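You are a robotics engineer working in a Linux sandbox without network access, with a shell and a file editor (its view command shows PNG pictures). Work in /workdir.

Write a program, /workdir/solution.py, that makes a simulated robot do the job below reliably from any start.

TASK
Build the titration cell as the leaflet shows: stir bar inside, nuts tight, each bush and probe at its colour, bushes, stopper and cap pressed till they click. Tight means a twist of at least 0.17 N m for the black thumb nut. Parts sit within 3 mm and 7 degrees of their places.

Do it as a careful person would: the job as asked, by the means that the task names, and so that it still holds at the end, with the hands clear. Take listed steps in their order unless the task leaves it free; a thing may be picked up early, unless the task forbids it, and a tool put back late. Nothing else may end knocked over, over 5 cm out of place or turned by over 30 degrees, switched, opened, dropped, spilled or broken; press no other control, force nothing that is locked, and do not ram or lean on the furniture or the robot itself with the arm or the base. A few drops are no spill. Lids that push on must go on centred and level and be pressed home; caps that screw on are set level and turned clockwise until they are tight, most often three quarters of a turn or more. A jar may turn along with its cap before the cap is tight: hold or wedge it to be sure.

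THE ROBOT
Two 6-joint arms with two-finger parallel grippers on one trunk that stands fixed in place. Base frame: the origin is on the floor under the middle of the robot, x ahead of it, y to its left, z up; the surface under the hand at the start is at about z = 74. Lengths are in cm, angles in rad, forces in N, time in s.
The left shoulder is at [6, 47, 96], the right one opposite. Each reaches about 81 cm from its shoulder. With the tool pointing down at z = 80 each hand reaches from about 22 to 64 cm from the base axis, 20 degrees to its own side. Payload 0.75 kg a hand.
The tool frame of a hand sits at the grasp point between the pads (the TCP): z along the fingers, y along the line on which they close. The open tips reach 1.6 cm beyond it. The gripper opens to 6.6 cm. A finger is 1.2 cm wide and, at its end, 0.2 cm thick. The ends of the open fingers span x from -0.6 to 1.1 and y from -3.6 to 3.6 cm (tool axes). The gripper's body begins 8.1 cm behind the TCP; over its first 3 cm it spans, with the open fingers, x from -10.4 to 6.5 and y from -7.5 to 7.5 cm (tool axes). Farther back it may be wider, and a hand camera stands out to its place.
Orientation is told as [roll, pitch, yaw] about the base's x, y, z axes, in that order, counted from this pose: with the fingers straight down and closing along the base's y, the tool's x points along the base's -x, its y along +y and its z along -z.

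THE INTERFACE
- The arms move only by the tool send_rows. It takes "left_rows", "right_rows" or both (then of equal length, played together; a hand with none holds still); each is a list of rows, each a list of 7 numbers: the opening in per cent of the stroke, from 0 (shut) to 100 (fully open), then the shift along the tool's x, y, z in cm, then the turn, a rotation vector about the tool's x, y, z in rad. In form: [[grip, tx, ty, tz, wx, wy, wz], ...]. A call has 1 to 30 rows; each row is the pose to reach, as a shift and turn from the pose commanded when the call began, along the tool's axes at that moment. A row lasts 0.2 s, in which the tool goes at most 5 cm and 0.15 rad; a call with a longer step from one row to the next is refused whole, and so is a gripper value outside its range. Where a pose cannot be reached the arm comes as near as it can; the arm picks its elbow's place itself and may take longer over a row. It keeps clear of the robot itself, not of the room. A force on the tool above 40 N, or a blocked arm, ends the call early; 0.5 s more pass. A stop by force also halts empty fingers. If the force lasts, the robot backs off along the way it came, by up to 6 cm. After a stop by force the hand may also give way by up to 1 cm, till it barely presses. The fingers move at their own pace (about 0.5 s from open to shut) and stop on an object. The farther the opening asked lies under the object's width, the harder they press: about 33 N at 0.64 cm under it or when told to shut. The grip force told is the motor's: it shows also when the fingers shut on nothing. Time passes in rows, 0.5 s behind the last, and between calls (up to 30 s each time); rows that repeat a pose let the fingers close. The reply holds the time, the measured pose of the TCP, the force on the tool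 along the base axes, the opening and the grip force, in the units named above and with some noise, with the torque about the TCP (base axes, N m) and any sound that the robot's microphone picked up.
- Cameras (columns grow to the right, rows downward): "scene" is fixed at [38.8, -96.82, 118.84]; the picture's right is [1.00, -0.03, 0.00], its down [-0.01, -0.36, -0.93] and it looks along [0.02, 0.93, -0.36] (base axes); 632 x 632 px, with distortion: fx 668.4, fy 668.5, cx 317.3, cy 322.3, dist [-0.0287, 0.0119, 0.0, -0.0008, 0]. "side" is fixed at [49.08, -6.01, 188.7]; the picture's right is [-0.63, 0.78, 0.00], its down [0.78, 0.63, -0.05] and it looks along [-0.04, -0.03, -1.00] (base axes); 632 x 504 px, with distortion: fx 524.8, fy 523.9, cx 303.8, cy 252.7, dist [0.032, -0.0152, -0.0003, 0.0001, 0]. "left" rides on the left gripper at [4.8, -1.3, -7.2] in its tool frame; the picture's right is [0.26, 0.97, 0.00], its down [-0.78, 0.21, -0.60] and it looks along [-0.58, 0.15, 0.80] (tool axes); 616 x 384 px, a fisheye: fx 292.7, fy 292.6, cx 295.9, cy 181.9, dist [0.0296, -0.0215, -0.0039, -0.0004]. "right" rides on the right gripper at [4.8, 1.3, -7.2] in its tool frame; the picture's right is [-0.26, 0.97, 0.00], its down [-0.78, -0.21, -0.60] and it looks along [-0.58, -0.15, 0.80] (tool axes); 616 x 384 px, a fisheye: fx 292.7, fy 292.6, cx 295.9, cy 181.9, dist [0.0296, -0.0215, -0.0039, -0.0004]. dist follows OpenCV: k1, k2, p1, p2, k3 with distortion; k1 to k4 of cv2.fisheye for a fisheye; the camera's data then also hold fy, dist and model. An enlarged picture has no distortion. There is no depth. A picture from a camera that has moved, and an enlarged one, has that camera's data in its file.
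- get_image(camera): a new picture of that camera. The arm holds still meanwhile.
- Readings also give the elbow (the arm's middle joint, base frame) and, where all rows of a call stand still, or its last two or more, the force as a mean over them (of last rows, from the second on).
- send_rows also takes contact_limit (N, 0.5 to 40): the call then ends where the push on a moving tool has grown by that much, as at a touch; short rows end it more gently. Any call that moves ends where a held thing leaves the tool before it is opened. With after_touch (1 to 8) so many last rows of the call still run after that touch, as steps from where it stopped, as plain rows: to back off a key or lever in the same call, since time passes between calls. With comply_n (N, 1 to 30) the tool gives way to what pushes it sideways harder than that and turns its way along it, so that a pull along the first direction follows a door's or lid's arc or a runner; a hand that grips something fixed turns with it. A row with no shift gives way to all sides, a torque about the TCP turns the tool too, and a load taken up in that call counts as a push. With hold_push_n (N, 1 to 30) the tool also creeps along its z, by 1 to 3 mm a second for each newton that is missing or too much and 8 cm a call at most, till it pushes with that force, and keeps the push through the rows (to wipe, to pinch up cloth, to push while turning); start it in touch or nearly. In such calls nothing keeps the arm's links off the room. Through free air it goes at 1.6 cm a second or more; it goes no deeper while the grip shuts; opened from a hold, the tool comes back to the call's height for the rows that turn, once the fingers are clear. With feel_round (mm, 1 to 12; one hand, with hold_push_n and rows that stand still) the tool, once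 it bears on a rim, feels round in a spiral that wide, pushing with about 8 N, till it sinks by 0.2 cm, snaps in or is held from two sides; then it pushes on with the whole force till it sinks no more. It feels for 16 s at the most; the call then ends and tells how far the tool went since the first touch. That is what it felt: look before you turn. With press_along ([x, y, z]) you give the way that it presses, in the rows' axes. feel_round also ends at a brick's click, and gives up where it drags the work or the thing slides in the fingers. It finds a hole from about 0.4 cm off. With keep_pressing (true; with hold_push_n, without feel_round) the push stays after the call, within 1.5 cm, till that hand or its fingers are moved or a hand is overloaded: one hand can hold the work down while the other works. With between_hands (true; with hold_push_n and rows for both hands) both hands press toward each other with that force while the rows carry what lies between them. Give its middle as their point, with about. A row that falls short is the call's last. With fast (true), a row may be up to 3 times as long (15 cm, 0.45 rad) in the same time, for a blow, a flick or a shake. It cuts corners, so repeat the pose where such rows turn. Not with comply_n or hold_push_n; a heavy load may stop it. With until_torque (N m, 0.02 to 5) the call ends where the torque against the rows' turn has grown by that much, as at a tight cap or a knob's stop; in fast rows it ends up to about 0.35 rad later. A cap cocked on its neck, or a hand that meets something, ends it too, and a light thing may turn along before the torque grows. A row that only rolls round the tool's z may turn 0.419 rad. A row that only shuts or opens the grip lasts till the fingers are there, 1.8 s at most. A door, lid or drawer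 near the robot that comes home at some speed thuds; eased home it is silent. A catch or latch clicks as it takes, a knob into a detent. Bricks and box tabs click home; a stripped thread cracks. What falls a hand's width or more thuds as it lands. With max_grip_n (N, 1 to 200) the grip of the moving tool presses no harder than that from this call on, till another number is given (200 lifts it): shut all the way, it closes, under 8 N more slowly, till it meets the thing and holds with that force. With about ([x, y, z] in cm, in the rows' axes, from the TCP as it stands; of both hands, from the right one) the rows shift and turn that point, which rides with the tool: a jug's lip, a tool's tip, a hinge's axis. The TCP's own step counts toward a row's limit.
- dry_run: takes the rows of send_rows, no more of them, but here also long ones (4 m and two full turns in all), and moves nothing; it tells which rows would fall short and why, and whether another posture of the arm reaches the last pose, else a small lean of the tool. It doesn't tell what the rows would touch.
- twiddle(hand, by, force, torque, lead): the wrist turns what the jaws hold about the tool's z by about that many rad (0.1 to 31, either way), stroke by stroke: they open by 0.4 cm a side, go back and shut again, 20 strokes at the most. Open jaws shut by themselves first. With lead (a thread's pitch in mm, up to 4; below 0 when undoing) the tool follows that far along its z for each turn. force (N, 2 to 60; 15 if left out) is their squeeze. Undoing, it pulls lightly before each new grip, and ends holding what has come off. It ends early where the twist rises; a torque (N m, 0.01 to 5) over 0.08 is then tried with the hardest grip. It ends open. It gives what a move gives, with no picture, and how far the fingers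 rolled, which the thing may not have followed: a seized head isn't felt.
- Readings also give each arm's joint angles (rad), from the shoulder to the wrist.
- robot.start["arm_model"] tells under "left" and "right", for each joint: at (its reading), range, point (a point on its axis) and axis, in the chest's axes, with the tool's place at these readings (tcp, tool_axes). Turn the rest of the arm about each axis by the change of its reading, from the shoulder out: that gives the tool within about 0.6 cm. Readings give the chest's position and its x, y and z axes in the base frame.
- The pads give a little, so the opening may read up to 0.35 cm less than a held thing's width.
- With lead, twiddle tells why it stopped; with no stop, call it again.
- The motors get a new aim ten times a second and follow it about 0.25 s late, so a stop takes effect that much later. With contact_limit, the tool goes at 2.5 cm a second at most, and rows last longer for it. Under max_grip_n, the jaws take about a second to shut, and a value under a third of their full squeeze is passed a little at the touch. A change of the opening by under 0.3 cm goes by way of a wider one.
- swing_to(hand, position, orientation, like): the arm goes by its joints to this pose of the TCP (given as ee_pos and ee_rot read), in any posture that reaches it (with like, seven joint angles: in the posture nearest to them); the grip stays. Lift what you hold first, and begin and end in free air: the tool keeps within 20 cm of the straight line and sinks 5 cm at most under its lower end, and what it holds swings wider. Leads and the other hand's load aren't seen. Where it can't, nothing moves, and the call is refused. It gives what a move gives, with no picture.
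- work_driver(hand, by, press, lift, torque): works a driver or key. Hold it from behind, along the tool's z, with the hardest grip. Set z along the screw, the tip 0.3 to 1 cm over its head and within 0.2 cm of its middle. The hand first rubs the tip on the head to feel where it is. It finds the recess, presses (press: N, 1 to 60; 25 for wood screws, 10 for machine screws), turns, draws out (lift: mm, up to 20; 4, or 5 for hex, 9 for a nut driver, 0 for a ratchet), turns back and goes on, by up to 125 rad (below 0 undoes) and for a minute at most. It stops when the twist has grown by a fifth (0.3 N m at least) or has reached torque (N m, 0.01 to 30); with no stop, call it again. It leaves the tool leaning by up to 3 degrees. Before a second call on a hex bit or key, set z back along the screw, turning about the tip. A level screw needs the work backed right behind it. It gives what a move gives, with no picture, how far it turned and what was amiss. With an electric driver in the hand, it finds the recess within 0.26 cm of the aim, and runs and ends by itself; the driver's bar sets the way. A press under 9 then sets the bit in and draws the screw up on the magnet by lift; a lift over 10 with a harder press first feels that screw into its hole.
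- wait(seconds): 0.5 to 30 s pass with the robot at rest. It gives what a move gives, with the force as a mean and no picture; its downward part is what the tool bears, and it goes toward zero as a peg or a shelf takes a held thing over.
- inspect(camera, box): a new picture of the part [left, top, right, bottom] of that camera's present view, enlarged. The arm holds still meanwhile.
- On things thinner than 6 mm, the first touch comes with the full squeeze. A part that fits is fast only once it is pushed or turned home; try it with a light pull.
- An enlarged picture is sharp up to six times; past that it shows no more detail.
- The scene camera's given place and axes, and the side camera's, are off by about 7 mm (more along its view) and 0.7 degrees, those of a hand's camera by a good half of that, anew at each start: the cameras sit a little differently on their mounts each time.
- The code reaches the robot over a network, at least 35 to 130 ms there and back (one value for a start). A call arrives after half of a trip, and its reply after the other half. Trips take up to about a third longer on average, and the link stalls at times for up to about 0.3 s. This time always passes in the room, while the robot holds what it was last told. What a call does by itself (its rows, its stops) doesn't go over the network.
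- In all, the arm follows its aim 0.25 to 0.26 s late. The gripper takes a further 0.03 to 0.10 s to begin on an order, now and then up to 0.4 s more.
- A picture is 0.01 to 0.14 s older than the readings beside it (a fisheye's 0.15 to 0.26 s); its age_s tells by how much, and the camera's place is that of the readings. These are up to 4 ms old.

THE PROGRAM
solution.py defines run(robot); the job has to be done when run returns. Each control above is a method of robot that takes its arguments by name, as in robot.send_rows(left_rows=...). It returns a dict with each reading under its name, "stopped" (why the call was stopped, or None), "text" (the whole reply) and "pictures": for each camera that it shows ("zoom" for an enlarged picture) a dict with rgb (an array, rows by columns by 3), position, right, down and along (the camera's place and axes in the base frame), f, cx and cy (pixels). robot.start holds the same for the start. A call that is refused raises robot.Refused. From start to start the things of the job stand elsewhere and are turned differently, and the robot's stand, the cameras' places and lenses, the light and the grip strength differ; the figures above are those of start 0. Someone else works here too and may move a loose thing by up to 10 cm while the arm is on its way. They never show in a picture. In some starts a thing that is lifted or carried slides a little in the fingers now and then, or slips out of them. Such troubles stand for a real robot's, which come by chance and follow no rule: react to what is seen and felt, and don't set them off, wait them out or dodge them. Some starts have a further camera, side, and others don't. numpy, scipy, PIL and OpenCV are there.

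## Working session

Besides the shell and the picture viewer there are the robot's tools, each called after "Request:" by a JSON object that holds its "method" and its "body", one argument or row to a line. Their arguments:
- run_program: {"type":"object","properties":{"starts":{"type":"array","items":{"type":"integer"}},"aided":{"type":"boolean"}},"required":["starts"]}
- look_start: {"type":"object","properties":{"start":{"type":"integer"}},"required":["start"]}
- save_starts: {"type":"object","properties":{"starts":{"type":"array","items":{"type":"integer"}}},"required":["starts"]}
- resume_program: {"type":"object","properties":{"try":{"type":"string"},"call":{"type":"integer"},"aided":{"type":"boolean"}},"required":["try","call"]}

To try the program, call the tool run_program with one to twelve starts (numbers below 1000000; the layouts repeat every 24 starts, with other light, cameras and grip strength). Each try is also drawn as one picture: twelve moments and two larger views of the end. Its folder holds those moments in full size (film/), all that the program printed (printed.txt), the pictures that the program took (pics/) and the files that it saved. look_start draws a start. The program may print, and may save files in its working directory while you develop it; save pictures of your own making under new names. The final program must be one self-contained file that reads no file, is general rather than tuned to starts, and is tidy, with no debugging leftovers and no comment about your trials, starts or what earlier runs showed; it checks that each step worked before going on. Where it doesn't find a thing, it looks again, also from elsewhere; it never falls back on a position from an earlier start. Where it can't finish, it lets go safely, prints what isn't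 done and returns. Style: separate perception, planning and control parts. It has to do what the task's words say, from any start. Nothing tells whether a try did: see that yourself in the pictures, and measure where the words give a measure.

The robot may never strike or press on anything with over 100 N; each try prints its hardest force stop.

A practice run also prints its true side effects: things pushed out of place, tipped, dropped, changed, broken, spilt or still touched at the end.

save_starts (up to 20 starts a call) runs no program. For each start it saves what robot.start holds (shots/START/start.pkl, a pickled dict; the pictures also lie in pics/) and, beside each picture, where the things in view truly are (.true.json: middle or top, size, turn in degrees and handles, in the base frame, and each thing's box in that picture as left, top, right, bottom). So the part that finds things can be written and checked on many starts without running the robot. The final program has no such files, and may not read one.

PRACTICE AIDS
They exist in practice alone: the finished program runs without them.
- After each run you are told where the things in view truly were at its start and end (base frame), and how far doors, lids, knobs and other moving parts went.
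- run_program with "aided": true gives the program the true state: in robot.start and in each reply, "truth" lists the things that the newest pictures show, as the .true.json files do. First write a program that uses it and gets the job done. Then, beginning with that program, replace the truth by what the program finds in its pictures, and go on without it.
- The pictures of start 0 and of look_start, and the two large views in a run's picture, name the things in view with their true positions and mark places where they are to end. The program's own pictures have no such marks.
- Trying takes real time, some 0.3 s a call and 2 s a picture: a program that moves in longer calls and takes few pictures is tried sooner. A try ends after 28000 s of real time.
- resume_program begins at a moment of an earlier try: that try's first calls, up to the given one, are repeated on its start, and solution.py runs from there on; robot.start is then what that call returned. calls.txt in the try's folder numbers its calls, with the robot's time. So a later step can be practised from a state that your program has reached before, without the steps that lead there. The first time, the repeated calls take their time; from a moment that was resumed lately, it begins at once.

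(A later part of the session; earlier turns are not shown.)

Request:
{"method": "run_program", "body": {
  "starts": [42,46,40,30,31,32,33,35,36,37,38,41],
  "aided": true
}}

```text
start 42: the program ran to its end; ended at 1364 s after 811 calls; force stops 0; side effects: none; picture: runs/032_start42/film.png
truly, at the start (base frame, cm): long stir bar middle [29.5, -7.5, 74.5], turned -95.0 degrees; cell lid middle [52.7, 19.6, 75.5], turned 17.0 degrees; blue electrode middle [50.4, -37.9, 79.8], turned -109.0 degrees; yellow temperature probe middle [46.5, -33.9, 79.4], turned -109.0 degrees; red dosing tip middle [44.9, -38.7, 79.6], turned -109.0 degrees; green gas frit middle [52.1, -33.2, 79.4], turned -109.0 degrees; orange drying tube middle [48.8, -42.7, 81.3], turned -109.0 degrees; black thumb nut middle [26.0, 13.9, 74.7], turned 164.0 degrees; black thumb nut middle [29.4, 4.8, 74.7], turned 104.0 degrees; blue port bush middle [39.5, 19.6, 75.1], turned 163.0 degrees; yellow port bush middle [43.6, 2.8, 75.1], turned 7.0 degrees; red port bush middle [42.8, -23.4, 75.1], turned 98.0 degrees; green port bush middle [30.1, -38.6, 75.1], turned 110.0 degrees; orange port bush middle [29.1, -2.3, 75.1], turned -176.0 degrees; orange drying tube cap middle [27.9, -46.9, 74.6], turned 134.0 degrees; purple stopper middle [30.7, -34.1, 75.5], turned 121.0 degrees
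truly, at the end (base frame, cm): long stir bar middle [43.5, -9.7, 78.3], turned -138.0 degrees; cell lid middle [42.9, -9.9, 85.5], turned -90.0 degrees; blue electrode middle [46.2, -10.0, 85.2], turned -76.0 degrees; yellow temperature probe middle [43.9, -13.1, 84.8], turned -75.0 degrees; red dosing tip middle [40.3, -11.9, 85.0], turned -53.0 degrees; green gas frit middle [40.3, -7.9, 84.8], turned -76.0 degrees; orange drying tube middle [43.9, -6.8, 86.7], turned -71.0 degrees; black thumb nut middle [44.4, -17.8, 85.7], turned 74.0 degrees; black thumb nut middle [44.4, -2.2, 85.7], turned -19.0 degrees; blue port bush middle [46.2, -9.9, 85.1], turned 180.0 degrees; yellow port bush middle [44.0, -13.1, 85.1], turned 67.0 degrees; red port bush middle [40.3, -11.9, 85.1], turned 84.0 degrees; green port bush middle [40.3, -8.0, 85.1], turned 110.0 degrees; orange port bush middle [44.0, -6.8, 85.1], turned -149.0 degrees; orange drying tube cap middle [43.9, -6.8, 90.3], turned 66.0 degrees; purple stopper middle [42.9, -9.9, 87.1], turned 134.0 degrees
end 811 t=1938 02:10:59

start 46: the program ran to its end; ended at 1394 s after 812 calls; force stops 0; side effects: none; picture: runs/032_start46/film.png
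truly, at the start (base frame, cm): long stir bar middle [35.3, 14.6, 74.5], turned -53.0 degrees; cell lid middle [57.0, 30.9, 75.5], turned -58.0 degrees; blue electrode middle [55.4, -23.8, 79.8], turned -72.0 degrees; yellow temperature probe middle [49.8, -23.0, 79.4], turned -72.0 degrees; red dosing tip middle [51.4, -27.7, 79.6], turned -72.0 degrees; green gas frit middle [53.8, -19.0, 79.4], turned -72.0 degrees; orange drying tube middle [56.9, -28.5, 81.3], turned -72.0 degrees; black thumb nut middle [35.8, 23.9, 74.7], turned 144.0 degrees; black thumb nut middle [31.7, 30.0, 74.7], turned 17.0 degrees; blue port bush middle [30.5, 17.9, 75.1], turned 160.0 degrees; yellow port bush middle [42.9, 24.7, 75.1], turned -61.0 degrees; red port bush middle [42.5, -13.4, 75.1], turned 44.0 degrees; green port bush middle [41.4, -19.8, 75.1], turned 95.0 degrees; orange port bush middle [33.2, 7.1, 75.1], turned -79.0 degrees; orange drying tube cap middle [40.7, -29.0, 74.6], turned -47.0 degrees; purple stopper middle [31.5, -10.8, 75.5], turned 163.0 degrees
truly, at the end (base frame, cm): long stir bar middle [48.4, 0.0, 78.3], turned -163.0 degrees; cell lid middle [48.0, 0.0, 85.5], turned -90.0 degrees; blue electrode middle [51.4, 0.0, 85.2], turned -57.0 degrees; yellow temperature probe middle [49.0, -3.2, 84.8], turned -62.0 degrees; red dosing tip middle [45.4, -1.9, 85.0], turned -23.0 degrees; green gas frit middle [45.4, 1.9, 84.8], turned -57.0 degrees; orange drying tube middle [49.1, 3.1, 86.7], turned -36.0 degrees; black thumb nut middle [49.4, 7.8, 85.7], turned 53.0 degrees; black thumb nut middle [49.4, -7.8, 85.7], turned 42.0 degrees; blue port bush middle [51.3, 0.0, 85.1], turned -98.0 degrees; yellow port bush middle [49.0, -3.1,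 85.1], turned -77.0 degrees; red port bush middle [45.3, -1.9, 85.1], turned 58.0 degrees; green port bush middle [45.4, 1.9, 85.1], turned 65.0 degrees; orange port bush middle [49.1, 3.1, 85.1], turned -108.0 degrees; orange drying tube cap middle [49.1, 3.1, 90.3], turned -28.0 degrees; purple stopper middle [48.0, 0.0, 87.1], turned -166.0 degrees
REFUSED swing_to it found no way there; nothing moved
REFUSED swing_to it found no way there; nothing moved
REFUSED swing_to it found no way there; nothing moved
TROUBLE the blue probe does not go into its seat
end 809 t=1985 02:10:55

start 40: the program ran to its end; ended at 1429 s after 892 calls; force stops 1, the hardest at 40 N; side effects: none; picture: runs/032_start40/film.png
truly, at the start (base frame, cm): long stir bar middle [38.0, 5.5, 74.5], turned -149.0 degrees; cell lid middle [58.0, 14.5, 75.5], turned -92.0 degrees; blue electrode middle [62.8, -30.6, 79.8], turned -104.0 degrees; yellow temperature probe middle [58.6, -27.0, 79.4], turned -104.0 degrees; red dosing tip middle [57.4, -31.9, 79.6], turned -104.0 degrees; green gas frit middle [64.0, -25.8, 79.4], turned -104.0 degrees; orange drying tube middle [61.6, -35.5, 81.3], turned -104.0 degrees; black thumb nut middle [47.6, 15.1, 74.7], turned 45.0 degrees; black thumb nut middle [33.8, 14.6, 74.7], turned -147.0 degrees; blue port bush middle [42.6, 11.6, 75.1], turned 66.0 degrees; yellow port bush middle [43.8, 20.4, 75.1], turned -169.0 degrees; red port bush middle [48.6, -29.1, 75.1], turned -5.0 degrees; green port bush middle [52.0, -41.1, 75.1], turned -171.0 degrees; orange port bush middle [57.0, 1.4, 75.1], turned 151.0 degrees; orange drying tube cap middle [39.1, -40.5, 74.6], turned 77.0 degrees; purple stopper middle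 [34.8, -9.4, 75.5], turned 7.0 degrees
truly, at the end (base frame, cm): long stir bar middle [52.7, -10.1, 78.3], turned -152.0 degrees; cell lid middle [53.0, -9.9, 85.5], turned -90.0 degrees; blue electrode middle [56.3, -9.9, 85.2], turned -77.0 degrees; yellow temperature probe middle [54.0, -13.1, 84.8], turned -81.0 degrees; red dosing tip middle [50.3, -11.9, 85.0], turned -106.0 degrees; green gas frit middle [50.3, -8.0, 84.8], turned -73.0 degrees; orange drying tube middle [54.0, -6.8, 86.7], turned -82.0 degrees; black thumb nut middle [54.4, -2.2, 85.7], turned -63.0 degrees; black thumb nut middle [54.4, -17.8, 85.8], turned -173.0 degrees; blue port bush middle [56.3, -9.9, 85.1], turned 33.0 degrees; yellow port bush middle [54.0, -13.1, 85.1], turned 161.0 degrees; red port bush middle [50.3, -11.8, 85.1], turned 25.0 degrees; green port bush middle [50.4, -8.0, 85.1], turned -157.0 degrees; orange port bush middle [54.0, -6.8, 85.1], turned -148.0 degrees; orange drying tube cap middle [54.0, -6.8, 90.3], turned 101.0 degrees; purple stopper middle [53.0, -9.9, 87.1], turned 7.0 degrees
REFUSED swing_to it found no way there; nothing moved
REFUSED swing_to it found no way there; nothing moved
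TROUBLE stopped in row 4 (left hand): the force on the tool passed its limit at 40 N (the readings are from after the stop); the commanded pose is now the measured one
REFUSED swing_to it found no way there; nothing moved
REFUSED swing_to it found no way there; nothing moved
REFUSED swing_to it found no way there; nothing moved
end 887 t=1889 02:12:05

start 30: the program ran to its end; ended at 1436 s after 863 calls; force stops 0; side effects: none; picture: runs/032_start30/film.png
truly, at the start (base frame, cm): long stir bar middle [33.7, -16.7, 74.5], turned -125.0 degrees; cell lid middle [56.4, 10.8, 75.5], turned -102.0 degrees; blue electrode middle [58.3, -29.1, 79.8], turned -59.0 degrees; yellow temperature probe middle [52.7, -29.5, 79.4], turned -59.0 degrees; red dosing tip middle [55.3, -33.8, 79.6], turned -59.0 degrees; green gas frit middle [55.8, -24.8, 79.4], turned -59.0 degrees; orange drying tube middle [60.8, -33.4, 81.3], turned -59.0 degrees; black thumb nut middle [26.4, 20.2, 74.7], turned -103.0 degrees; black thumb nut middle [29.0, 6.2, 74.7], turned 3.0 degrees; blue port bush middle [46.2, 21.7, 75.1], turned 36.0 degrees; yellow port bush middle [34.4, 7.5, 75.1], turned 40.0 degrees; red port bush middle [37.2, -21.5, 75.1], turned 134.0 degrees; green port bush middle [44.3, -37.8, 75.1], turned -175.0 degrees; orange port bush middle [43.6, 7.1, 75.1], turned 114.0 degrees; orange drying tube cap middle [39.9, -29.0, 74.6], turned 19.0 degrees; purple stopper middle [38.7, -32.9, 75.5], turned 80.0 degrees
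truly, at the end (base frame, cm): long stir bar middle [48.5, -9.6, 78.3], turned -138.0 degrees; cell lid middle [47.9, -10.0, 85.5], turned -90.0 degrees; blue electrode middle [51.3, -9.9, 85.2], turned -31.0 degrees; yellow temperature probe middle [48.9, -13.1, 84.8], turned -32.0 degrees; red dosing tip middle [45.3, -11.9, 85.0], turned -64.0 degrees; green gas frit middle [45.2, -8.0, 84.8], turned -48.0 degrees; orange drying tube middle [49.0, -6.8, 86.7], turned -38.0 degrees; black thumb nut middle [49.4, -17.8, 85.8], turned 152.0 degrees; black thumb nut middle [49.4, -2.2, 85.7], turned -160.0 degrees; blue port bush middle [51.2, -10.0, 85.1], turned -9.0 degrees; yellow port bush middle [48.9, -13.1, 85.1], turned 25.0 degrees; red port bush middle [45.3, -11.9, 85.1], turned 162.0 degrees; green port bush middle [45.3, -8.0, 85.1], turned -147.0 degrees; orange port bush middle [49.0, -6.8, 85.1], turned 118.0 degrees; orange drying tube cap middle [49.0, -6.8, 90.3], turned 25.0 degrees; purple stopper middle [47.9, -9.9, 87.1], turned 95.0 degrees
end 863 t=1918 02:11:32

start 31: the program ran to its end; ended at 1347 s after 740 calls; force stops 0; side effects: none; picture: runs/032_start31/film.png
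truly, at the start (base frame, cm): long stir bar middle [33.5, -4.8, 74.5], turned -38.0 degrees; cell lid middle [58.8, 22.4, 75.5], turned -65.0 degrees; blue electrode middle [56.3, -25.3, 79.8], turned -92.0 degrees; yellow temperature probe middle [51.5, -22.6, 79.4], turned -92.0 degrees; red dosing tip middle [51.2, -27.6, 79.6], turned -92.0 degrees; green gas frit middle [56.6, -20.3, 79.4], turned -92.0 degrees; orange drying tube middle [56.1, -30.3, 81.3], turned -92.0 degrees; black thumb nut middle [38.6, 21.2, 74.7], turned 98.0 degrees; black thumb nut middle [32.0, 13.6, 74.7], turned -8.0 degrees; blue port bush middle [43.0, 30.3, 75.1], turned 19.0 degrees; yellow port bush middle [40.3, 16.6, 75.1], turned 33.0 degrees; red port bush middle [40.3, -17.1, 75.1], turned 55.0 degrees; green port bush middle [37.2, -24.6, 75.1], turned 137.0 degrees; orange port bush middle [32.8, 2.7, 75.1], turned -114.0 degrees; orange drying tube cap middle [35.8, -31.5, 74.6], turned 120.0 degrees; purple stopper middle [26.8, -14.0, 75.5], turned 135.0 degrees
truly, at the end (base frame, cm): long stir bar middle [48.2, 0.5, 78.3], turned -131.0 degrees; cell lid middle [48.1, 0.0, 85.5], turned -90.0 degrees; blue electrode middle [51.4, 0.1, 85.2], turned -75.0 degrees; yellow temperature probe middle [49.1, -3.1, 84.8], turned -81.0 degrees; red dosing tip middle [45.4, -1.9, 85.0], turned -54.0 degrees; green gas frit middle [45.4, 2.0, 84.8], turned -62.0 degrees; orange drying tube middle [49.1, 3.1, 86.7], turned -37.0 degrees; black thumb nut middle [49.4, 7.8, 85.7], turned 2.0 degrees; black thumb nut middle [49.4, -7.8, 85.7], turned -66.0 degrees; blue port bush middle [51.4, 0.0, 85.1], turned 19.0 degrees; yellow port bush middle [49.1, -3.1, 85.1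], turned 31.0 degrees; red port bush middle [45.4, -1.9, 85.1], turned 55.0 degrees; green port bush middle [45.4, 2.0, 85.1], turned 123.0 degrees; orange port bush middle [49.1, 3.2, 85.1], turned -98.0 degrees; orange drying tube cap middle [49.1, 3.1, 90.3], turned 144.0 degrees; purple stopper middle [48.1, 0.0, 87.1], turned 59.0 degrees
end 740 t=1788 02:12:03

start 32: the program ran to its end; ended at 409 s after 254 calls; force stops 0; side effects: none; picture: runs/032_start32/film.png
truly, at the start (base frame, cm): long stir bar middle [28.8, -7.3, 74.5], turned -46.0 degrees; cell lid middle [51.6, 24.5, 75.5], turned -100.0 degrees; blue electrode middle [53.0, -34.3, 79.8], turned -66.0 degrees; yellow temperature probe middle [47.4, -34.1, 79.4], turned -66.0 degrees; red dosing tip middle [49.5, -38.7, 79.6], turned -66.0 degrees; green gas frit middle [51.0, -29.8, 79.4], turned -66.0 degrees; orange drying tube middle [55.1, -38.9, 81.3], turned -66.0 degrees; black thumb nut middle [33.1, 23.5, 74.7], turned 126.0 degrees; black thumb nut middle [31.4, 14.8, 74.7], turned 106.0 degrees; blue port bush middle [47.0, 11.2, 75.1], turned -61.0 degrees; yellow port bush middle [30.1, 9.7, 75.1], turned 31.0 degrees; red port bush middle [33.7, -17.5, 75.1], turned -6.0 degrees; green port bush middle [39.5, -34.1, 75.1], turned 8.0 degrees; orange port bush middle [34.9, -9.7, 75.1], turned 155.0 degrees; orange drying tube cap middle [34.7, -32.9, 74.6], turned -1.0 degrees; purple stopper middle [40.5, -24.5, 75.5], turned -60.0 degrees
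truly, at the end (base frame, cm): long stir bar middle [28.8, -7.3, 74.5], turned -46.0 degrees; cell lid middle [51.6, 24.5, 75.5], turned -100.0 degrees; blue electrode middle [53.0, -34.3, 79.8], turned -66.0 degrees; yellow temperature probe middle [47.4, -34.1, 79.4], turned -66.0 degrees; red dosing tip middle [49.5, -38.7, 79.6], turned -66.0 degrees; green gas frit middle [51.0, -29.8, 79.4], turned -66.0 degrees; orange drying tube middle [55.1, -38.9, 81.3], turned -66.0 degrees; black thumb nut middle [33.1, 23.5, 74.7], turned 126.0 degrees; black thumb nut middle [31.4, 14.8, 74.7], turned 106.0 degrees; blue port bush middle [47.0, 11.2, 75.1], turned -61.0 degrees; yellow port bush middle [30.1, 9.7, 75.1], turned 31.0 degrees; red port bush middle [33.7, -17.5, 75.1], turned -6.0 degrees; green port bush middle [39.5, -34.1, 75.1], turned 8.0 degrees; orange port bush middle [34.9, -9.7, 75.1], turned 155.0 degrees; orange drying tube cap middle [34.7, -32.9, 74.6], turned -1.0 degrees; purple stopper middle [40.5, -24.5, 75.5], turned -60.0 degrees
REFUSED send_rows row 1 steps farther than a row can; nothing moved
TROUBLE row 1 steps farther than a row can; nothing moved
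REFUSED send_rows row 1 steps farther than a row can; nothing moved
TROUBLE row 1 steps farther than a row can; nothing moved
REFUSED send_rows row 1 steps farther than a row can; nothing moved
TROUBLE row 1 steps farther than a row can; nothing moved
REFUSED send_rows row 1 steps farther than a row can; nothing moved
TROUBLE row 1 steps farther than a row can; nothing moved
REFUSED send_rows row 1 steps farther than a row can; nothing moved
TROUBLE row 1 steps farther than a row can; nothing moved
REFUSED send_rows row 1 steps farther than a row can; nothing moved
TROUBLE row 1 steps farther than a row can; nothing moved
REFUSED send_rows row 1 steps farther than a row can; nothing moved
TROUBLE row 1 steps farther than a row can; nothing moved
REFUSED send_rows row 1 steps farther than a row can; nothing moved
TROUBLE row 1 steps farther than a row can; nothing moved
REFUSED send_rows row 1 steps farther than a row can; nothing moved
TROUBLE row 1 steps farther than a row can; nothing moved
REFUSED send_rows row 1 steps farther than a row can; nothing moved
TROUBLE row 1 steps farther than a row can; nothing moved
Giving up: row 1 steps farther than a row can; nothing moved
Not done: the stir bar is not in place
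Not done: the lid is not in place
Not done: the left thumb nut is not in place
Not done: the right thumb nut is not in place
Not done: the blue bush is not in place
Not done: the orange bush is not in place
Not done: the green bush is not in place
Not done: the red bush is not in place
Not done: the yellow bush is not in place
Not done: the stopper is not in place
Not done: the blue probe is not in place
Not done: the yellow probe is not in place
Not done: the green probe is not in place
Not done: the red probe is not in place
Not done: the orange probe is not in place
Not done: the cap is not in place
end 244 t=492 02:11:23

start 33: the program ran to its end; ended at 1408 s after 910 calls; force stops 0; side effects: none; picture: runs/032_start33/film.png
truly, at the start (base frame, cm): long stir bar middle [42.4, 4.4, 74.5], turned -139.0 degrees; cell lid middle [59.8, 23.1, 75.5], turned -74.0 degrees; blue electrode middle [64.2, -26.2, 79.8], turned -95.0 degrees; yellow temperature probe middle [59.4, -23.3, 79.4], turned -95.0 degrees; red dosing tip middle [59.0, -28.3, 79.6], turned -95.0 degrees; green gas frit middle [64.6, -21.2, 79.4], turned -95.0 degrees; orange drying tube middle [63.8, -31.2, 81.3], turned -95.0 degrees; black thumb nut middle [42.8, 25.3, 74.7], turned 170.0 degrees; black thumb nut middle [38.6, 18.7, 74.7], turned -63.0 degrees; blue port bush middle [36.7, 28.5, 75.1], turned -164.0 degrees; yellow port bush middle [37.2, 7.8, 75.1], turned -65.0 degrees; red port bush middle [40.7, -3.7, 75.1], turned 112.0 degrees; green port bush middle [60.2, -38.5, 75.1], turned 71.0 degrees; orange port bush middle [36.1, 3.4, 75.1], turned 57.0 degrees; orange drying tube cap middle [33.0, -24.0, 74.6], turned -32.0 degrees; purple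 stopper middle [34.4, -12.4, 75.5], turned 73.0 degrees
truly, at the end (base frame, cm): long stir bar middle [53.4, 0.3, 78.3], turned -143.0 degrees; cell lid middle [53.0, 0.0, 85.5], turned -91.0 degrees; blue electrode middle [56.3, 0.0, 85.2], turned -115.0 degrees; yellow temperature probe middle [53.9, -3.2, 84.8], turned -59.0 degrees; red dosing tip middle [50.3, -1.9, 85.0], turned -96.0 degrees; green gas frit middle [50.3, 2.0, 84.8], turned -65.0 degrees; orange drying tube middle [54.0, 3.2, 86.7], turned -110.0 degrees; black thumb nut middle [54.4, 7.8, 85.7], turned 31.0 degrees; black thumb nut middle [54.4, -7.8, 85.8], turned -20.0 degrees; blue port bush middle [56.3, 0.0, 85.1], turned -165.0 degrees; yellow port bush middle [54.0, -3.1, 85.1], turned -66.0 degrees; red port bush middle [50.3, -1.9, 85.1], turned 112.0 degrees; green port bush middle [50.3, 2.0, 85.1], turned 85.0 degrees; orange port bush middle [54.1, 3.2, 85.1], turned 26.0 degrees; orange drying tube cap middle [54.0, 3.2, 90.3], turned -50.0 degrees; purple stopper middle [53.0, 0.0, 87.1], turned 103.0 degrees
REFUSED swing_to it found no way there; nothing moved
REFUSED swing_to it found no way there; nothing moved
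TROUBLE the green bush does not go into its seat
REFUSED swing_to it found no way there; nothing moved
REFUSED swing_to it found no way there; nothing moved
end 906 t=1951 02:10:59

start 35: the program ran to its end; ended at 1412 s after 881 calls; force stops 0; side effects: none; picture: runs/032_start35/film.png
truly, at the start (base frame, cm): long stir bar middle [30.1, -0.6, 74.5], turned -38.0 degrees; cell lid middle [54.8, 14.7, 75.5], turned 166.0 degrees; blue electrode middle [53.8, -34.8, 79.8], turned -53.0 degrees; yellow temperature probe middle [48.3, -35.9, 79.4], turned -53.0 degrees; red dosing tip middle [51.3, -39.8, 79.6], turned -53.0 degrees; green gas frit middle [50.8, -30.9, 79.4], turned -53.0 degrees; orange drying tube middle [56.8, -38.8, 81.3], turned -53.0 degrees; black thumb nut middle [28.6, 14.4, 74.7], turned 151.0 degrees; black thumb nut middle [31.4, 8.8, 74.7], turned -124.0 degrees; blue port bush middle [35.6, 21.1, 75.1], turned 72.0 degrees; yellow port bush middle [39.6, 8.4, 75.1], turned 127.0 degrees; red port bush middle [36.7, -13.7, 75.1], turned -172.0 degrees; green port bush middle [38.3, -28.2, 75.1], turned 58.0 degrees; orange port bush middle [34.7, -3.1, 75.1], turned 176.0 degrees; orange drying tube cap middle [28.3, -38.4, 74.6], turned 56.0 degrees; purple stopper middle [32.8, -10.4, 75.5], turned -177.0 degrees
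truly, at the end (base frame, cm): long stir bar middle [48.3, -9.9, 78.3], turned -139.0 degrees; cell lid middle [48.0, -10.0, 85.5], turned -90.0 degrees; blue electrode middle [51.3, -10.0, 85.2], turned -29.0 degrees; yellow temperature probe middle [49.0, -13.1, 84.8], turned -24.0 degrees; red dosing tip middle [45.3, -12.0, 85.0], turned -36.0 degrees; green gas frit middle [45.4, -8.1, 84.8], turned -23.0 degrees; orange drying tube middle [49.0, -6.9, 86.7], turned -34.0 degrees; black thumb nut middle [49.4, -2.2, 85.7], turned 35.0 degrees; black thumb nut middle [49.4, -17.8, 85.7], turned 170.0 degrees; blue port bush middle [51.3, -10.0, 85.1], turned 26.0 degrees; yellow port bush middle [49.1, -13.1, 85.1], turned 128.0 degrees; red port bush middle [45.4, -12.0, 85.1], turned -172.0 degrees; green port bush middle [45.4, -8.1, 85.1], turned 44.0 degrees; orange port bush middle [49.0, -6.9, 85.1], turned 167.0 degrees; orange drying tube cap middle [49.0, -6.9, 90.3], turned -1.0 degrees; purple stopper middle [48.0, -10.0, 87.1], turned 166.0 degrees
TROUBLE the blue bush is not where it was
end 881 t=1909 02:11:33

start 36: the program ran to its end; ended at 1416 s after 857 calls; force stops 0; side effects: none; picture: runs/032_start36/film.png
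truly, at the start (base frame, cm): long stir bar middle [38.3, 19.5, 74.5], turned 76.0 degrees; cell lid middle [59.7, 28.4, 75.5], turned -97.0 degrees; blue electrode middle [66.0, -22.9, 79.8], turned -97.0 degrees; yellow temperature probe middle [61.4, -19.8, 79.4], turned -97.0 degrees; red dosing tip middle [60.8, -24.8, 79.6], turned -97.0 degrees; green gas frit middle [66.6, -17.9, 79.4], turned -97.0 degrees; orange drying tube middle [65.5, -27.8, 81.3], turned -97.0 degrees; black thumb nut middle [35.4, 24.5, 74.7], turned -22.0 degrees; black thumb nut middle [41.8, 10.7, 74.7], turned 125.0 degrees; blue port bush middle [33.6, 20.1, 75.1], turned -117.0 degrees; yellow port bush middle [47.3, 20.1, 75.1], turned -80.0 degrees; red port bush middle [39.3, -5.6, 75.1], turned -30.0 degrees; green port bush middle [54.7, -17.5, 75.1], turned -10.0 degrees; orange port bush middle [53.5, 14.9, 75.1], turned -162.0 degrees; orange drying tube cap middle [49.7, -17.3, 74.6], turned -10.0 degrees; purple stopper middle [37.0, 3.0, 75.5], turned 86.0 degrees
truly, at the end (base frame, cm): long stir bar middle [53.5, -0.5, 78.3], turned -51.0 degrees; cell lid middle [53.0, 0.0, 85.5], turned -91.0 degrees; blue electrode middle [56.3, -0.1, 85.2], turned -64.0 degrees; yellow temperature probe middle [54.0, -3.1, 84.8], turned -58.0 degrees; red dosing tip middle [50.3, -1.9, 85.0], turned -48.0 degrees; green gas frit middle [50.3, 2.0, 84.8], turned -67.0 degrees; orange drying tube middle [54.1, 3.1, 86.7], turned -44.0 degrees; black thumb nut middle [54.4, -7.8, 85.7], turned -50.0 degrees; black thumb nut middle [54.4, 7.8, 85.7], turned 34.0 degrees; blue port bush middle [56.3, -0.1, 85.1], turned -88.0 degrees; yellow port bush middle [54.0, -3.2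, 85.1], turned -109.0 degrees; red port bush middle [50.3, -1.9, 85.1], turned -45.0 degrees; green port bush middle [50.3, 1.9, 85.1], turned 19.0 degrees; orange port bush middle [54.0, 3.1, 85.1], turned 155.0 degrees; orange drying tube cap middle [54.1, 3.1, 90.3], turned -2.0 degrees; purple stopper middle [53.0, 0.0, 87.1], turned 73.0 degrees
REFUSED swing_to it found no way there; nothing moved
REFUSED swing_to it found no way there; nothing moved
REFUSED swing_to it found no way there; nothing moved
REFUSED swing_to it found no way there; nothing moved
end 853 t=1878 02:11:26

start 37: the program ran to its end; ended at 1480 s after 868 calls; force stops 0; side effects: none; picture: runs/032_start37/film.png
truly, at the start (base frame, cm): long stir bar middle [36.0, 5.3, 74.5], turned -80.0 degrees; cell lid middle [56.8, 20.3, 75.5], turned -92.0 degrees; blue electrode middle [56.2, -20.5, 79.8], turned -116.0 degrees; yellow temperature probe middle [52.8, -16.1, 79.4], turned -116.0 degrees; red dosing tip middle [50.6, -20.6, 79.6], turned -116.0 degrees; green gas frit middle [58.4, -16.1, 79.4], turned -116.0 degrees; orange drying tube middle [54.0, -25.0, 81.3], turned -116.0 degrees; black thumb nut middle [28.1, 25.7, 74.7], turned -17.0 degrees; black thumb nut middle [34.4, 16.7, 74.7], turned -52.0 degrees; blue port bush middle [39.2, 30.4, 75.1], turned 146.0 degrees; yellow port bush middle [27.7, 10.2, 75.1], turned -114.0 degrees; red port bush middle [35.8, -8.5, 75.1], turned 8.0 degrees; green port bush middle [36.8, -23.6, 75.1], turned -6.0 degrees; orange port bush middle [45.6, 19.9, 75.1], turned 62.0 degrees; orange drying tube cap middle [41.2, -31.5, 74.6], turned -34.0 degrees; purple stopper middle [27.2, -11.7, 75.5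], turned 44.0 degrees
truly, at the end (base frame, cm): long stir bar middle [49.0, -0.4, 78.3], turned -115.0 degrees; cell lid middle [48.0, 0.0, 85.5], turned -90.0 degrees; blue electrode middle [51.3, 0.0, 85.2], turned -94.0 degrees; yellow temperature probe middle [49.0, -3.2, 84.8], turned -109.0 degrees; red dosing tip middle [45.3, -2.0, 85.0], turned -97.0 degrees; green gas frit middle [45.3, 1.9, 84.8], turned -110.0 degrees; orange drying tube middle [49.1, 3.2, 86.7], turned -117.0 degrees; black thumb nut middle [49.4, -7.8, 85.8], turned 30.0 degrees; black thumb nut middle [49.4, 7.8, 85.7], turned -133.0 degrees; blue port bush middle [51.3, 0.0, 85.1], turned 146.0 degrees; yellow port bush middle [49.0, -3.1, 85.1], turned -159.0 degrees; red port bush middle [45.3, -1.9, 85.1], turned 7.0 degrees; green port bush middle [45.4, 2.0, 85.1], turned -22.0 degrees; orange port bush middle [49.1, 3.1, 85.1], turned 32.0 degrees; orange drying tube cap middle [49.1, 3.2, 90.3], turned -20.0 degrees; purple stopper middle [48.0, 0.0, 87.1], turned 102.0 degrees
REFUSED swing_to it found no way there; nothing moved
REFUSED swing_to it found no way there; nothing moved
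REFUSED swing_to it found no way there; nothing moved
end 865 t=1940 02:12:14

start 38: the program ran to its end; ended at 1368 s after 844 calls; force stops 0; side effects: none; picture: runs/032_start38/film.png
truly, at the start (base frame, cm): long stir bar middle [36.8, -14.2, 74.5], turned -117.0 degrees; cell lid middle [57.8, 11.0, 75.5], turned 88.0 degrees; blue electrode middle [58.2, -30.8, 79.8], turned -126.0 degrees; yellow temperature probe middle [55.6, -25.9, 79.4], turned -126.0 degrees; red dosing tip middle [52.7, -29.9, 79.6], turned -126.0 degrees; green gas frit middle [61.1, -26.8, 79.4], turned -126.0 degrees; orange drying tube middle [55.3, -34.9, 81.3], turned -126.0 degrees; black thumb nut middle [34.2, 11.0, 74.7], turned 138.0 degrees; black thumb nut middle [40.6, 5.4, 74.7], turned -147.0 degrees; blue port bush middle [41.7, 14.4, 75.1], turned -63.0 degrees; yellow port bush middle [35.7, -0.1, 75.1], turned -90.0 degrees; red port bush middle [42.0, -16.2, 75.1], turned -117.0 degrees; green port bush middle [35.5, -38.8, 75.1], turned -160.0 degrees; orange port bush middle [37.8, -8.8, 75.1], turned 36.0 degrees; orange drying tube cap middle [37.6, -48.8, 74.6], turned -130.0 degrees; purple stopper middle [33.4, -34.8, 75.5], turned -161.0 degrees
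truly, at the end (base frame, cm): long stir bar middle [53.4, -9.8, 78.3], turned -141.0 degrees; cell lid middle [53.1, -9.9, 85.5], turned -90.0 degrees; blue electrode middle [56.4, -9.9, 85.2], turned -100.0 degrees; yellow temperature probe middle [54.1, -13.1, 84.8], turned -117.0 degrees; red dosing tip middle [50.5, -11.8, 85.0], turned -126.0 degrees; green gas frit middle [50.5, -8.0, 84.8], turned -102.0 degrees; orange drying tube middle [54.1, -6.8, 86.7], turned -96.0 degrees; black thumb nut middle [54.4, -17.8, 85.7], turned 79.0 degrees; black thumb nut middle [54.4, -2.2, 85.7], turned 146.0 degrees; blue port bush middle [56.4, -9.9, 85.1], turned -108.0 degrees; yellow port bush middle [54.1, -13.1, 85.1], turned -87.0 degrees; red port bush middle [50.4, -11.9, 85.1], turned -116.0 degrees; green port bush middle [50.4, -8.0, 85.1], turned -160.0 degrees; orange port bush middle [54.1, -6.8, 85.1], turned 33.0 degrees; orange drying tube cap middle [54.1, -6.8, 90.3], turned -85.0 degrees; purple stopper middle [53.1, -9.9, 87.1], turned -146.0 degrees
REFUSED swing_to it found no way there; nothing moved
REFUSED swing_to it found no way there; nothing moved
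REFUSED swing_to it found no way there; nothing moved
end 841 t=1916 02:10:56

start 41: the program ran to its end; ended at 1536 s after 924 calls; force stops 0; side effects: none; picture: runs/032_start41/film.png
truly, at the start (base frame, cm): long stir bar middle [38.9, -14.9, 74.5], turned 164.0 degrees; cell lid middle [56.1, 23.2, 75.5], turned 92.0 degrees; blue electrode middle [57.4, -23.5, 79.8], turned -59.0 degrees; yellow temperature probe middle [51.8, -23.9, 79.4], turned -59.0 degrees; red dosing tip middle [54.4, -28.2, 79.6], turned -59.0 degrees; green gas frit middle [54.9, -19.2, 79.4], turned -59.0 degrees; orange drying tube middle [60.0, -27.8, 81.3], turned -59.0 degrees; black thumb nut middle [33.3, 10.8, 74.7], turned 14.0 degrees; black thumb nut middle [32.2, 25.5, 74.7], turned -45.0 degrees; blue port bush middle [45.7, 23.0, 75.1], turned 7.0 degrees; yellow port bush middle [28.5, 10.0, 75.1], turned 153.0 degrees; red port bush middle [34.3, -13.7, 75.1], turned -92.0 degrees; green port bush middle [47.0, -37.7, 75.1], turned -107.0 degrees; orange port bush middle [39.3, 9.5, 75.1], turned -82.0 degrees; orange drying tube cap middle [37.9, -29.2, 74.6], turned 135.0 degrees; purple stopper middle [38.4, -33.7, 75.5], turned -10.0 degrees
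truly, at the end (base frame, cm): long stir bar middle [48.4, -4.7, 78.3], turned 38.0 degrees; cell lid middle [48.0, -5.1, 85.5], turned -90.0 degrees; blue electrode middle [51.3, -5.1, 85.2], turned -44.0 degrees; yellow temperature probe middle [49.0, -8.2, 84.8], turned -51.0 degrees; red dosing tip middle [45.4, -7.0, 85.0], turned -48.0 degrees; green gas frit middle [45.4, -3.1, 84.8], turned -45.0 degrees; orange drying tube middle [49.1, -1.9, 86.7], turned -24.0 degrees; black thumb nut middle [49.4, 2.8, 85.7], turned -94.0 degrees; black thumb nut middle [49.4, -12.8, 85.8], turned -82.0 degrees; blue port bush middle [51.3, -5.1, 85.1], turned 6.0 degrees; yellow port bush middle [49.0, -8.2, 85.1], turned 123.0 degrees; red port bush middle [45.3, -7.0, 85.1], turned -101.0 degrees; green port bush middle [45.4, -3.1, 85.1], turned -123.0 degrees; orange port bush middle [49.1, -1.9, 85.1], turned -82.0 degrees; orange drying tube cap middle [49.1, -1.9, 90.3], turned 153.0 degrees; purple stopper middle [48.0, -5.1, 87.1], turned 20.0 degrees
TROUBLE the stir bar is not where it was
TROUBLE the red bush does not go into its seat
end 924 t=2005 02:12:15
```

```bash
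cd /workdir; cat src/g_control.py; head -60 runs/032_start32/dev.txt
```

```text
# ======================================================================================
# Control: moving an arm with soft, sticking joints
# ======================================================================================

# How far a joint's aim leads its angle while that falls and while it rises: a fixed part
# in rad, and a part for each N m of the arm's weight on the joint.
LEAD_FALLING = np.array([[-0.7, -2.8, -8.2, -4.8, -6.4, -5.0], [0, -4.6, -2.5, -19, 0, 0]]) * 1e-3
LEAD_RISING = np.array([[0.7, -2.0, 12.6, 4.8, 6.7, 5.0], [0, -0.5, -3.4, -19, -14, 0]]) * 1e-3
STIFFNESS = np.array([43.0, 250.0, 230.0, 20.0, 50.0, 10.0])     # N m per rad
LANDING_NOISE = np.array([1.5, 2.5, 3.0, 2.5, 2.5, 2.5]) * 1e-3
LEAST_STEP = 4e-4


class Trouble(Exception):
    """Something went wrong that the step at hand cannot mend by itself."""


class Refusal(Trouble):
    """The robot would not do what it was asked."""


class Loss(Trouble):
    """A thing is nowhere to be seen."""


class Link:
    """Passes calls to the robot, hands the readings to the arms and counts the clicks heard."""

    def __init__(self, robot):
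        self.robot, self.start, self.latches = robot, robot.start, 0
        self.arms = [Arm(self, "left"), Arm(self, "right")]
        self.arms[0].other, self.arms[1].other = self.arms[::-1]

    def __call__(self, control, **arguments):
        try:
            reply = getattr(self.robot, control)(**arguments)
        except self.robot.Refused as refusal:
            raise Refusal(str(refusal)) from refusal
        for arm in self.arms:
            if f"{arm.side}_ee_pos" in reply:
                arm.note(reply)
        heard = str(reply.get("heard"))
        self.latches += heard.count("snap") + heard.count("click") - heard.count("pop")
        return reply


class Arm:
    """One arm. reading and aim are the robot's joint angles, q the true ones."""

    def __init__(self, link, side):
        start = link.start
        self.link, self.side = link, side
        self.signs = np.array([-1, 1, 1, -1, 1, -1]) if side == "left" else np.ones(6)
        self.linkage = Linkage(np.add(start["chest position"], start["arm_model"][side]["point"][1]))
        self.offsets, self.bias = np.zeros(6), Pose()
        self.trim = np.zeros((2, 6))
        self.other, self.load, self.hold = None, None, None
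        self.note(start)
        self.aim, self.opening = self.reading, STROKE
        self.is_adrift = False      # after a stop, the aim is known only roughly till the next swing
        self.told_mount = self.linkage.tool(self.reading).inverse() @ View(start["pictures"][side]).told
        self.mount = self.told_mount

    def note(self, reply):
        def told(name):
            return np.array(reply[f"{self.side}_{name}"], float)

        tool = Pose(told("ee_pos"), Rotation.from_euler("xyz", told("ee_rot")).as_matrix() @ HAND_DOWN)
        angles = np.delete(told("joint angles"), 2) * self.signs
        self.reading = self.linkage.approach(angles, tool, ORIGIN, spread(0.01, 1e-3), 1e-3)
        self.width, self.torque = float(told("gripper_width")), told("wrist_torque")

    def holds(self, part):
        return abs(self.width + 0.1 - part.kind.width) < 0.4

    def take_up(self, reply, aim):
        """Checks the reply to a move toward an aim."""
        self.aim = aim
        if reply["stopped"]:
            self.aim, self.is_adrift = self.aim_for(self.q, np.zeros(6)), True
            raise Trouble(reply["stopped"])
        if self.load and not self.holds(self.load):
            raise Trouble(f"the {self.load.name} has slipped")

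    @property
    def q(self):
        return self.reading + self.offsets

    @property
    def tool(self):
        return self.bias @ self.linkage.tool(self.q)

    @property
    def camera(self):
        return self.tool @ self.mount

    @property
    def height(self):
        """How far the load is over its seat."""
        return self.load.height_of(self.tool @ self.hold)

    def over_seat(self, height):
        """The tool pose that holds the load a height over its seat."""
        home = self.load.home_for(self.tool @ self.hold)
        return home.shifted(home.axis * height) @ self.hold.inverse()

    def camera_at(self, reading):
        return self.linkage.tool(reading + self.offsets) @ self.mount

    def bodies(self):
        return [body.at(self.bias @ body.pose)
                for body in self.linkage.bodies(self.q, self.width, self.side)]

    def leads(self, q):
        """How far the aims lead the joints while these fall and while they rise."""
        load = np.array([np.ones(6), self.linkage.weight_torques(q)])
        return (np.array([LEAD_FALLING, LEAD_RISING]) * load).sum(1) + self.trim

    def aim_for(self, q, step):
        """The aim that brings each joint to q by a step, or leaves it at rest."""
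        falling, rising = self.leads(q)
        share = (1 + np.sign(step) * (np.abs(step) > LEAST_STEP)) / 2
        return q - self.offsets + falling + share * (rising - falling)

    def send(self, aims, **options):
        """Plays joint aims as rows."""
        rows, last = [], self.aim
        for aim in aims:
            twist = self.linkage.tool(last).twist_to(self.linkage.tool(aim))
            count = int(max(np.linalg.norm(twist[:3]) / 4.0, np.linalg.norm(twist[3:]) / 0.145)) + 1
            rows += list(np.linspace(last, aim, count + 1)[1:])
            last = aim
        for first in range(0, len(rows), 30):
            origin = self.linkage.tool(self.aim).inverse()
            steps = [origin @ self.linkage.tool(aim) for aim in rows[first:first + 30]]
            grip = 100 * self.opening / STROKE
            table = [[float(value) for value in (grip, *step.p, *rot_log(step.R))] for step in steps]
            reply = self.link("send_rows", **{f"{self.side}_rows": table}, **options)
            self.take_up(reply, rows[first:first + 30][-1])

    def track(self, path):
        """Follows true joint angles and comes to rest at the last."""
        aims = [self.aim_for(q, q - before) for before, q in zip([self.q, *path], path)]
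        self.send(aims + aims[-1:])

    def swing(self, q, splits=2):
        """Goes to true joint angles through free air, in parts if need be; False if refused."""
        aim = self.aim_for(q, q - self.q)
        tool = self.linkage.tool(aim)
        try:
            reply = self.link(
                "swing_to", hand=self.side, position=tool.p.tolist(),
                orientation=Rotation.from_matrix(tool.R @ HAND_DOWN).as_euler("xyz").tolist(),
                like=np.insert(aim * self.signs, 2, 0.0).tolist())
        except Refusal:
            return splits > 0 and all(self.swing(stop, splits - 1) for stop in ((self.q + q) / 2, q))
        self.bias, self.trim, self.is_adrift = Pose(), self.trim / 2, False
        self.take_up(reply, aim)
        return True

    def line_to(self, goal, pace, q=None):
        """Joint angles along a straight line to a tool pose, pace cm apart."""
        goal, path = self.bias.inverse() @ goal, [self.q if q is None else q]
        start = self.linkage.tool(path[0])
        twist = start.twist_to(goal)
        count = int(max(np.linalg.norm(twist[:3]) / pace, np.linalg.norm(twist[3:]) / 0.135)) + 1
        for share in np.arange(1, count + 1) / count:
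            tool = self.linkage.within_reach(start.toward(goal, share))
            path.append(self.linkage.approach(path[-1], tool, ORIGIN, spread(0.005, 0.002), 0.1))
        return path[1:]

    def glide(self, *goals, pace=2.0):
        path = []
        for goal in goals:
            path += self.line_to(goal, pace, path[-1] if path else None)
        self.track(path)

    def step_to(self, goal, point, tolerance):
        """The step of those joints that bring a point of the tool surest to its goal.

        Each joint that moves lands a little off, so the others are better left at rest.
        """
        at = self.tool @ Pose(point)
        miss = at.twist_to(goal @ Pose(point)) / tolerance
        jacobian = self.linkage.jacobian(self.q, self.bias.inverse()(at.p)) / tolerance[:, None]
        best = (np.inf, None)
        for moving in grid(*[(0, 1)] * 6)[1:]:
            columns = jacobian * moving
            step = np.linalg.solve(columns.T @ columns + np.eye(6) / 0.1 ** 2, columns.T @ miss)
            risk = ((columns @ step - miss) ** 2).sum() + ((columns * LANDING_NOISE) ** 2).sum()
            best = min(best, (risk, step), key=lambda option: option[0])
        return best[1], np.linalg.norm(miss)

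    def settle(self, goal, point, tolerance, tries=5):
        """Trims the tool, in free air, till a point of it is within a tolerance of its goal."""
        for _ in range(tries):
            step, miss = self.step_to(goal, point, np.array(tolerance))
            debug("settle", miss, (self.tool @ Pose(point)).twist_to(goal @ Pose(point)), step)
            if miss < 1.0:
                return
            target = self.q + step
            self.track([target])
            for sense, trim in zip((-1, 1), self.trim):
                trim += 0.5 * np.clip(target - self.q, -0.008, 0.008) * (sense * step > -LEAST_STEP)

    def press(self, q, force, outward=0.0):
        """Bears down and outward through the load with forces, in N, without leaving a posture."""
        jacobian = self.linkage.jacobian(q, self.linkage.tool(q)(self.hold.p))
        torques = rot_z(q[0]) @ [outward, 0.0, -force] @ jacobian[:3] / 100
        aim = self.aim_for(q, np.sign(torques)) + torques / STIFFNESS
        self.send([(self.aim + aim) / 2, aim, aim])

    def open_to(self, width):
        self.opening = min(width, STROKE)
        self.send([self.aim])

    def shut(self, force=200.0):
        self.opening = 0.0
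        self.send([self.aim], max_grip_n=force)
cell 0.9 [ 48.07 -10.11  74.  ]
REFUSED send_rows row 1 steps farther than a row can; nothing moved
TROUBLE row 1 steps farther than a row can; nothing moved
cell 0.89 [ 48.05 -10.13  74.  ]
REFUSED send_rows row 1 steps farther than a row can; nothing moved
TROUBLE row 1 steps farther than a row can; nothing moved
cell 0.9 [ 48.05 -10.03  74.  ]
REFUSED send_rows row 1 steps farther than a row can; nothing moved
TROUBLE row 1 steps farther than a row can; nothing moved
cell 0.9 [ 48.08 -10.1   74.  ]
REFUSED send_rows row 1 steps farther than a row can; nothing moved
TROUBLE row 1 steps farther than a row can; nothing moved
cell 0.9 [ 48.06 -10.11  74.  ]
REFUSED send_rows row 1 steps farther than a row can; nothing moved
TROUBLE row 1 steps farther than a row can; nothing moved
cell 0.9 [ 48.07 -10.11  74.  ]
REFUSED send_rows row 1 steps farther than a row can; nothing moved
TROUBLE row 1 steps farther than a row can; nothing moved
cell 0.89 [ 48.06 -10.11  74.  ]
REFUSED send_rows row 1 steps farther than a row can; nothing moved
TROUBLE row 1 steps farther than a row can; nothing moved
cell 0.9 [ 48.07 -10.09  74.  ]
REFUSED send_rows row 1 steps farther than a row can; nothing moved
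TROUBLE row 1 steps farther than a row can; nothing moved
cell 0.9 [ 48.07 -10.07  74.  ]
REFUSED send_rows row 1 steps farther than a row can; nothing moved
TROUBLE row 1 steps farther than a row can; nothing moved
cell 0.9 [ 48.03 -10.04  74.  ]
REFUSED send_rows row 1 steps farther than a row can; nothing moved
TROUBLE row 1 steps farther than a row can; nothing moved
Giving up: row 1 steps farther than a row can; nothing moved
Not done: the stir bar is not in place
Not done: the lid is not in place
Not done: the left thumb nut is not in place
Not done: the right thumb nut is not in place
Not done: the blue bush is not in place
Not done: the orange bush is not in place
Not done: the green bush is not in place
Not done: the red bush is not in place
Not done: the yellow bush is not in place
Not done: the stopper is not in place
Not done: the blue probe is not in place
Not done: the yellow probe is not in place
Not done: the green probe is not in place
Not done: the red probe is not in place
Not done: the orange probe is not in place
Not done: the cap is not in place
end 244 t=492 02:11:23
```

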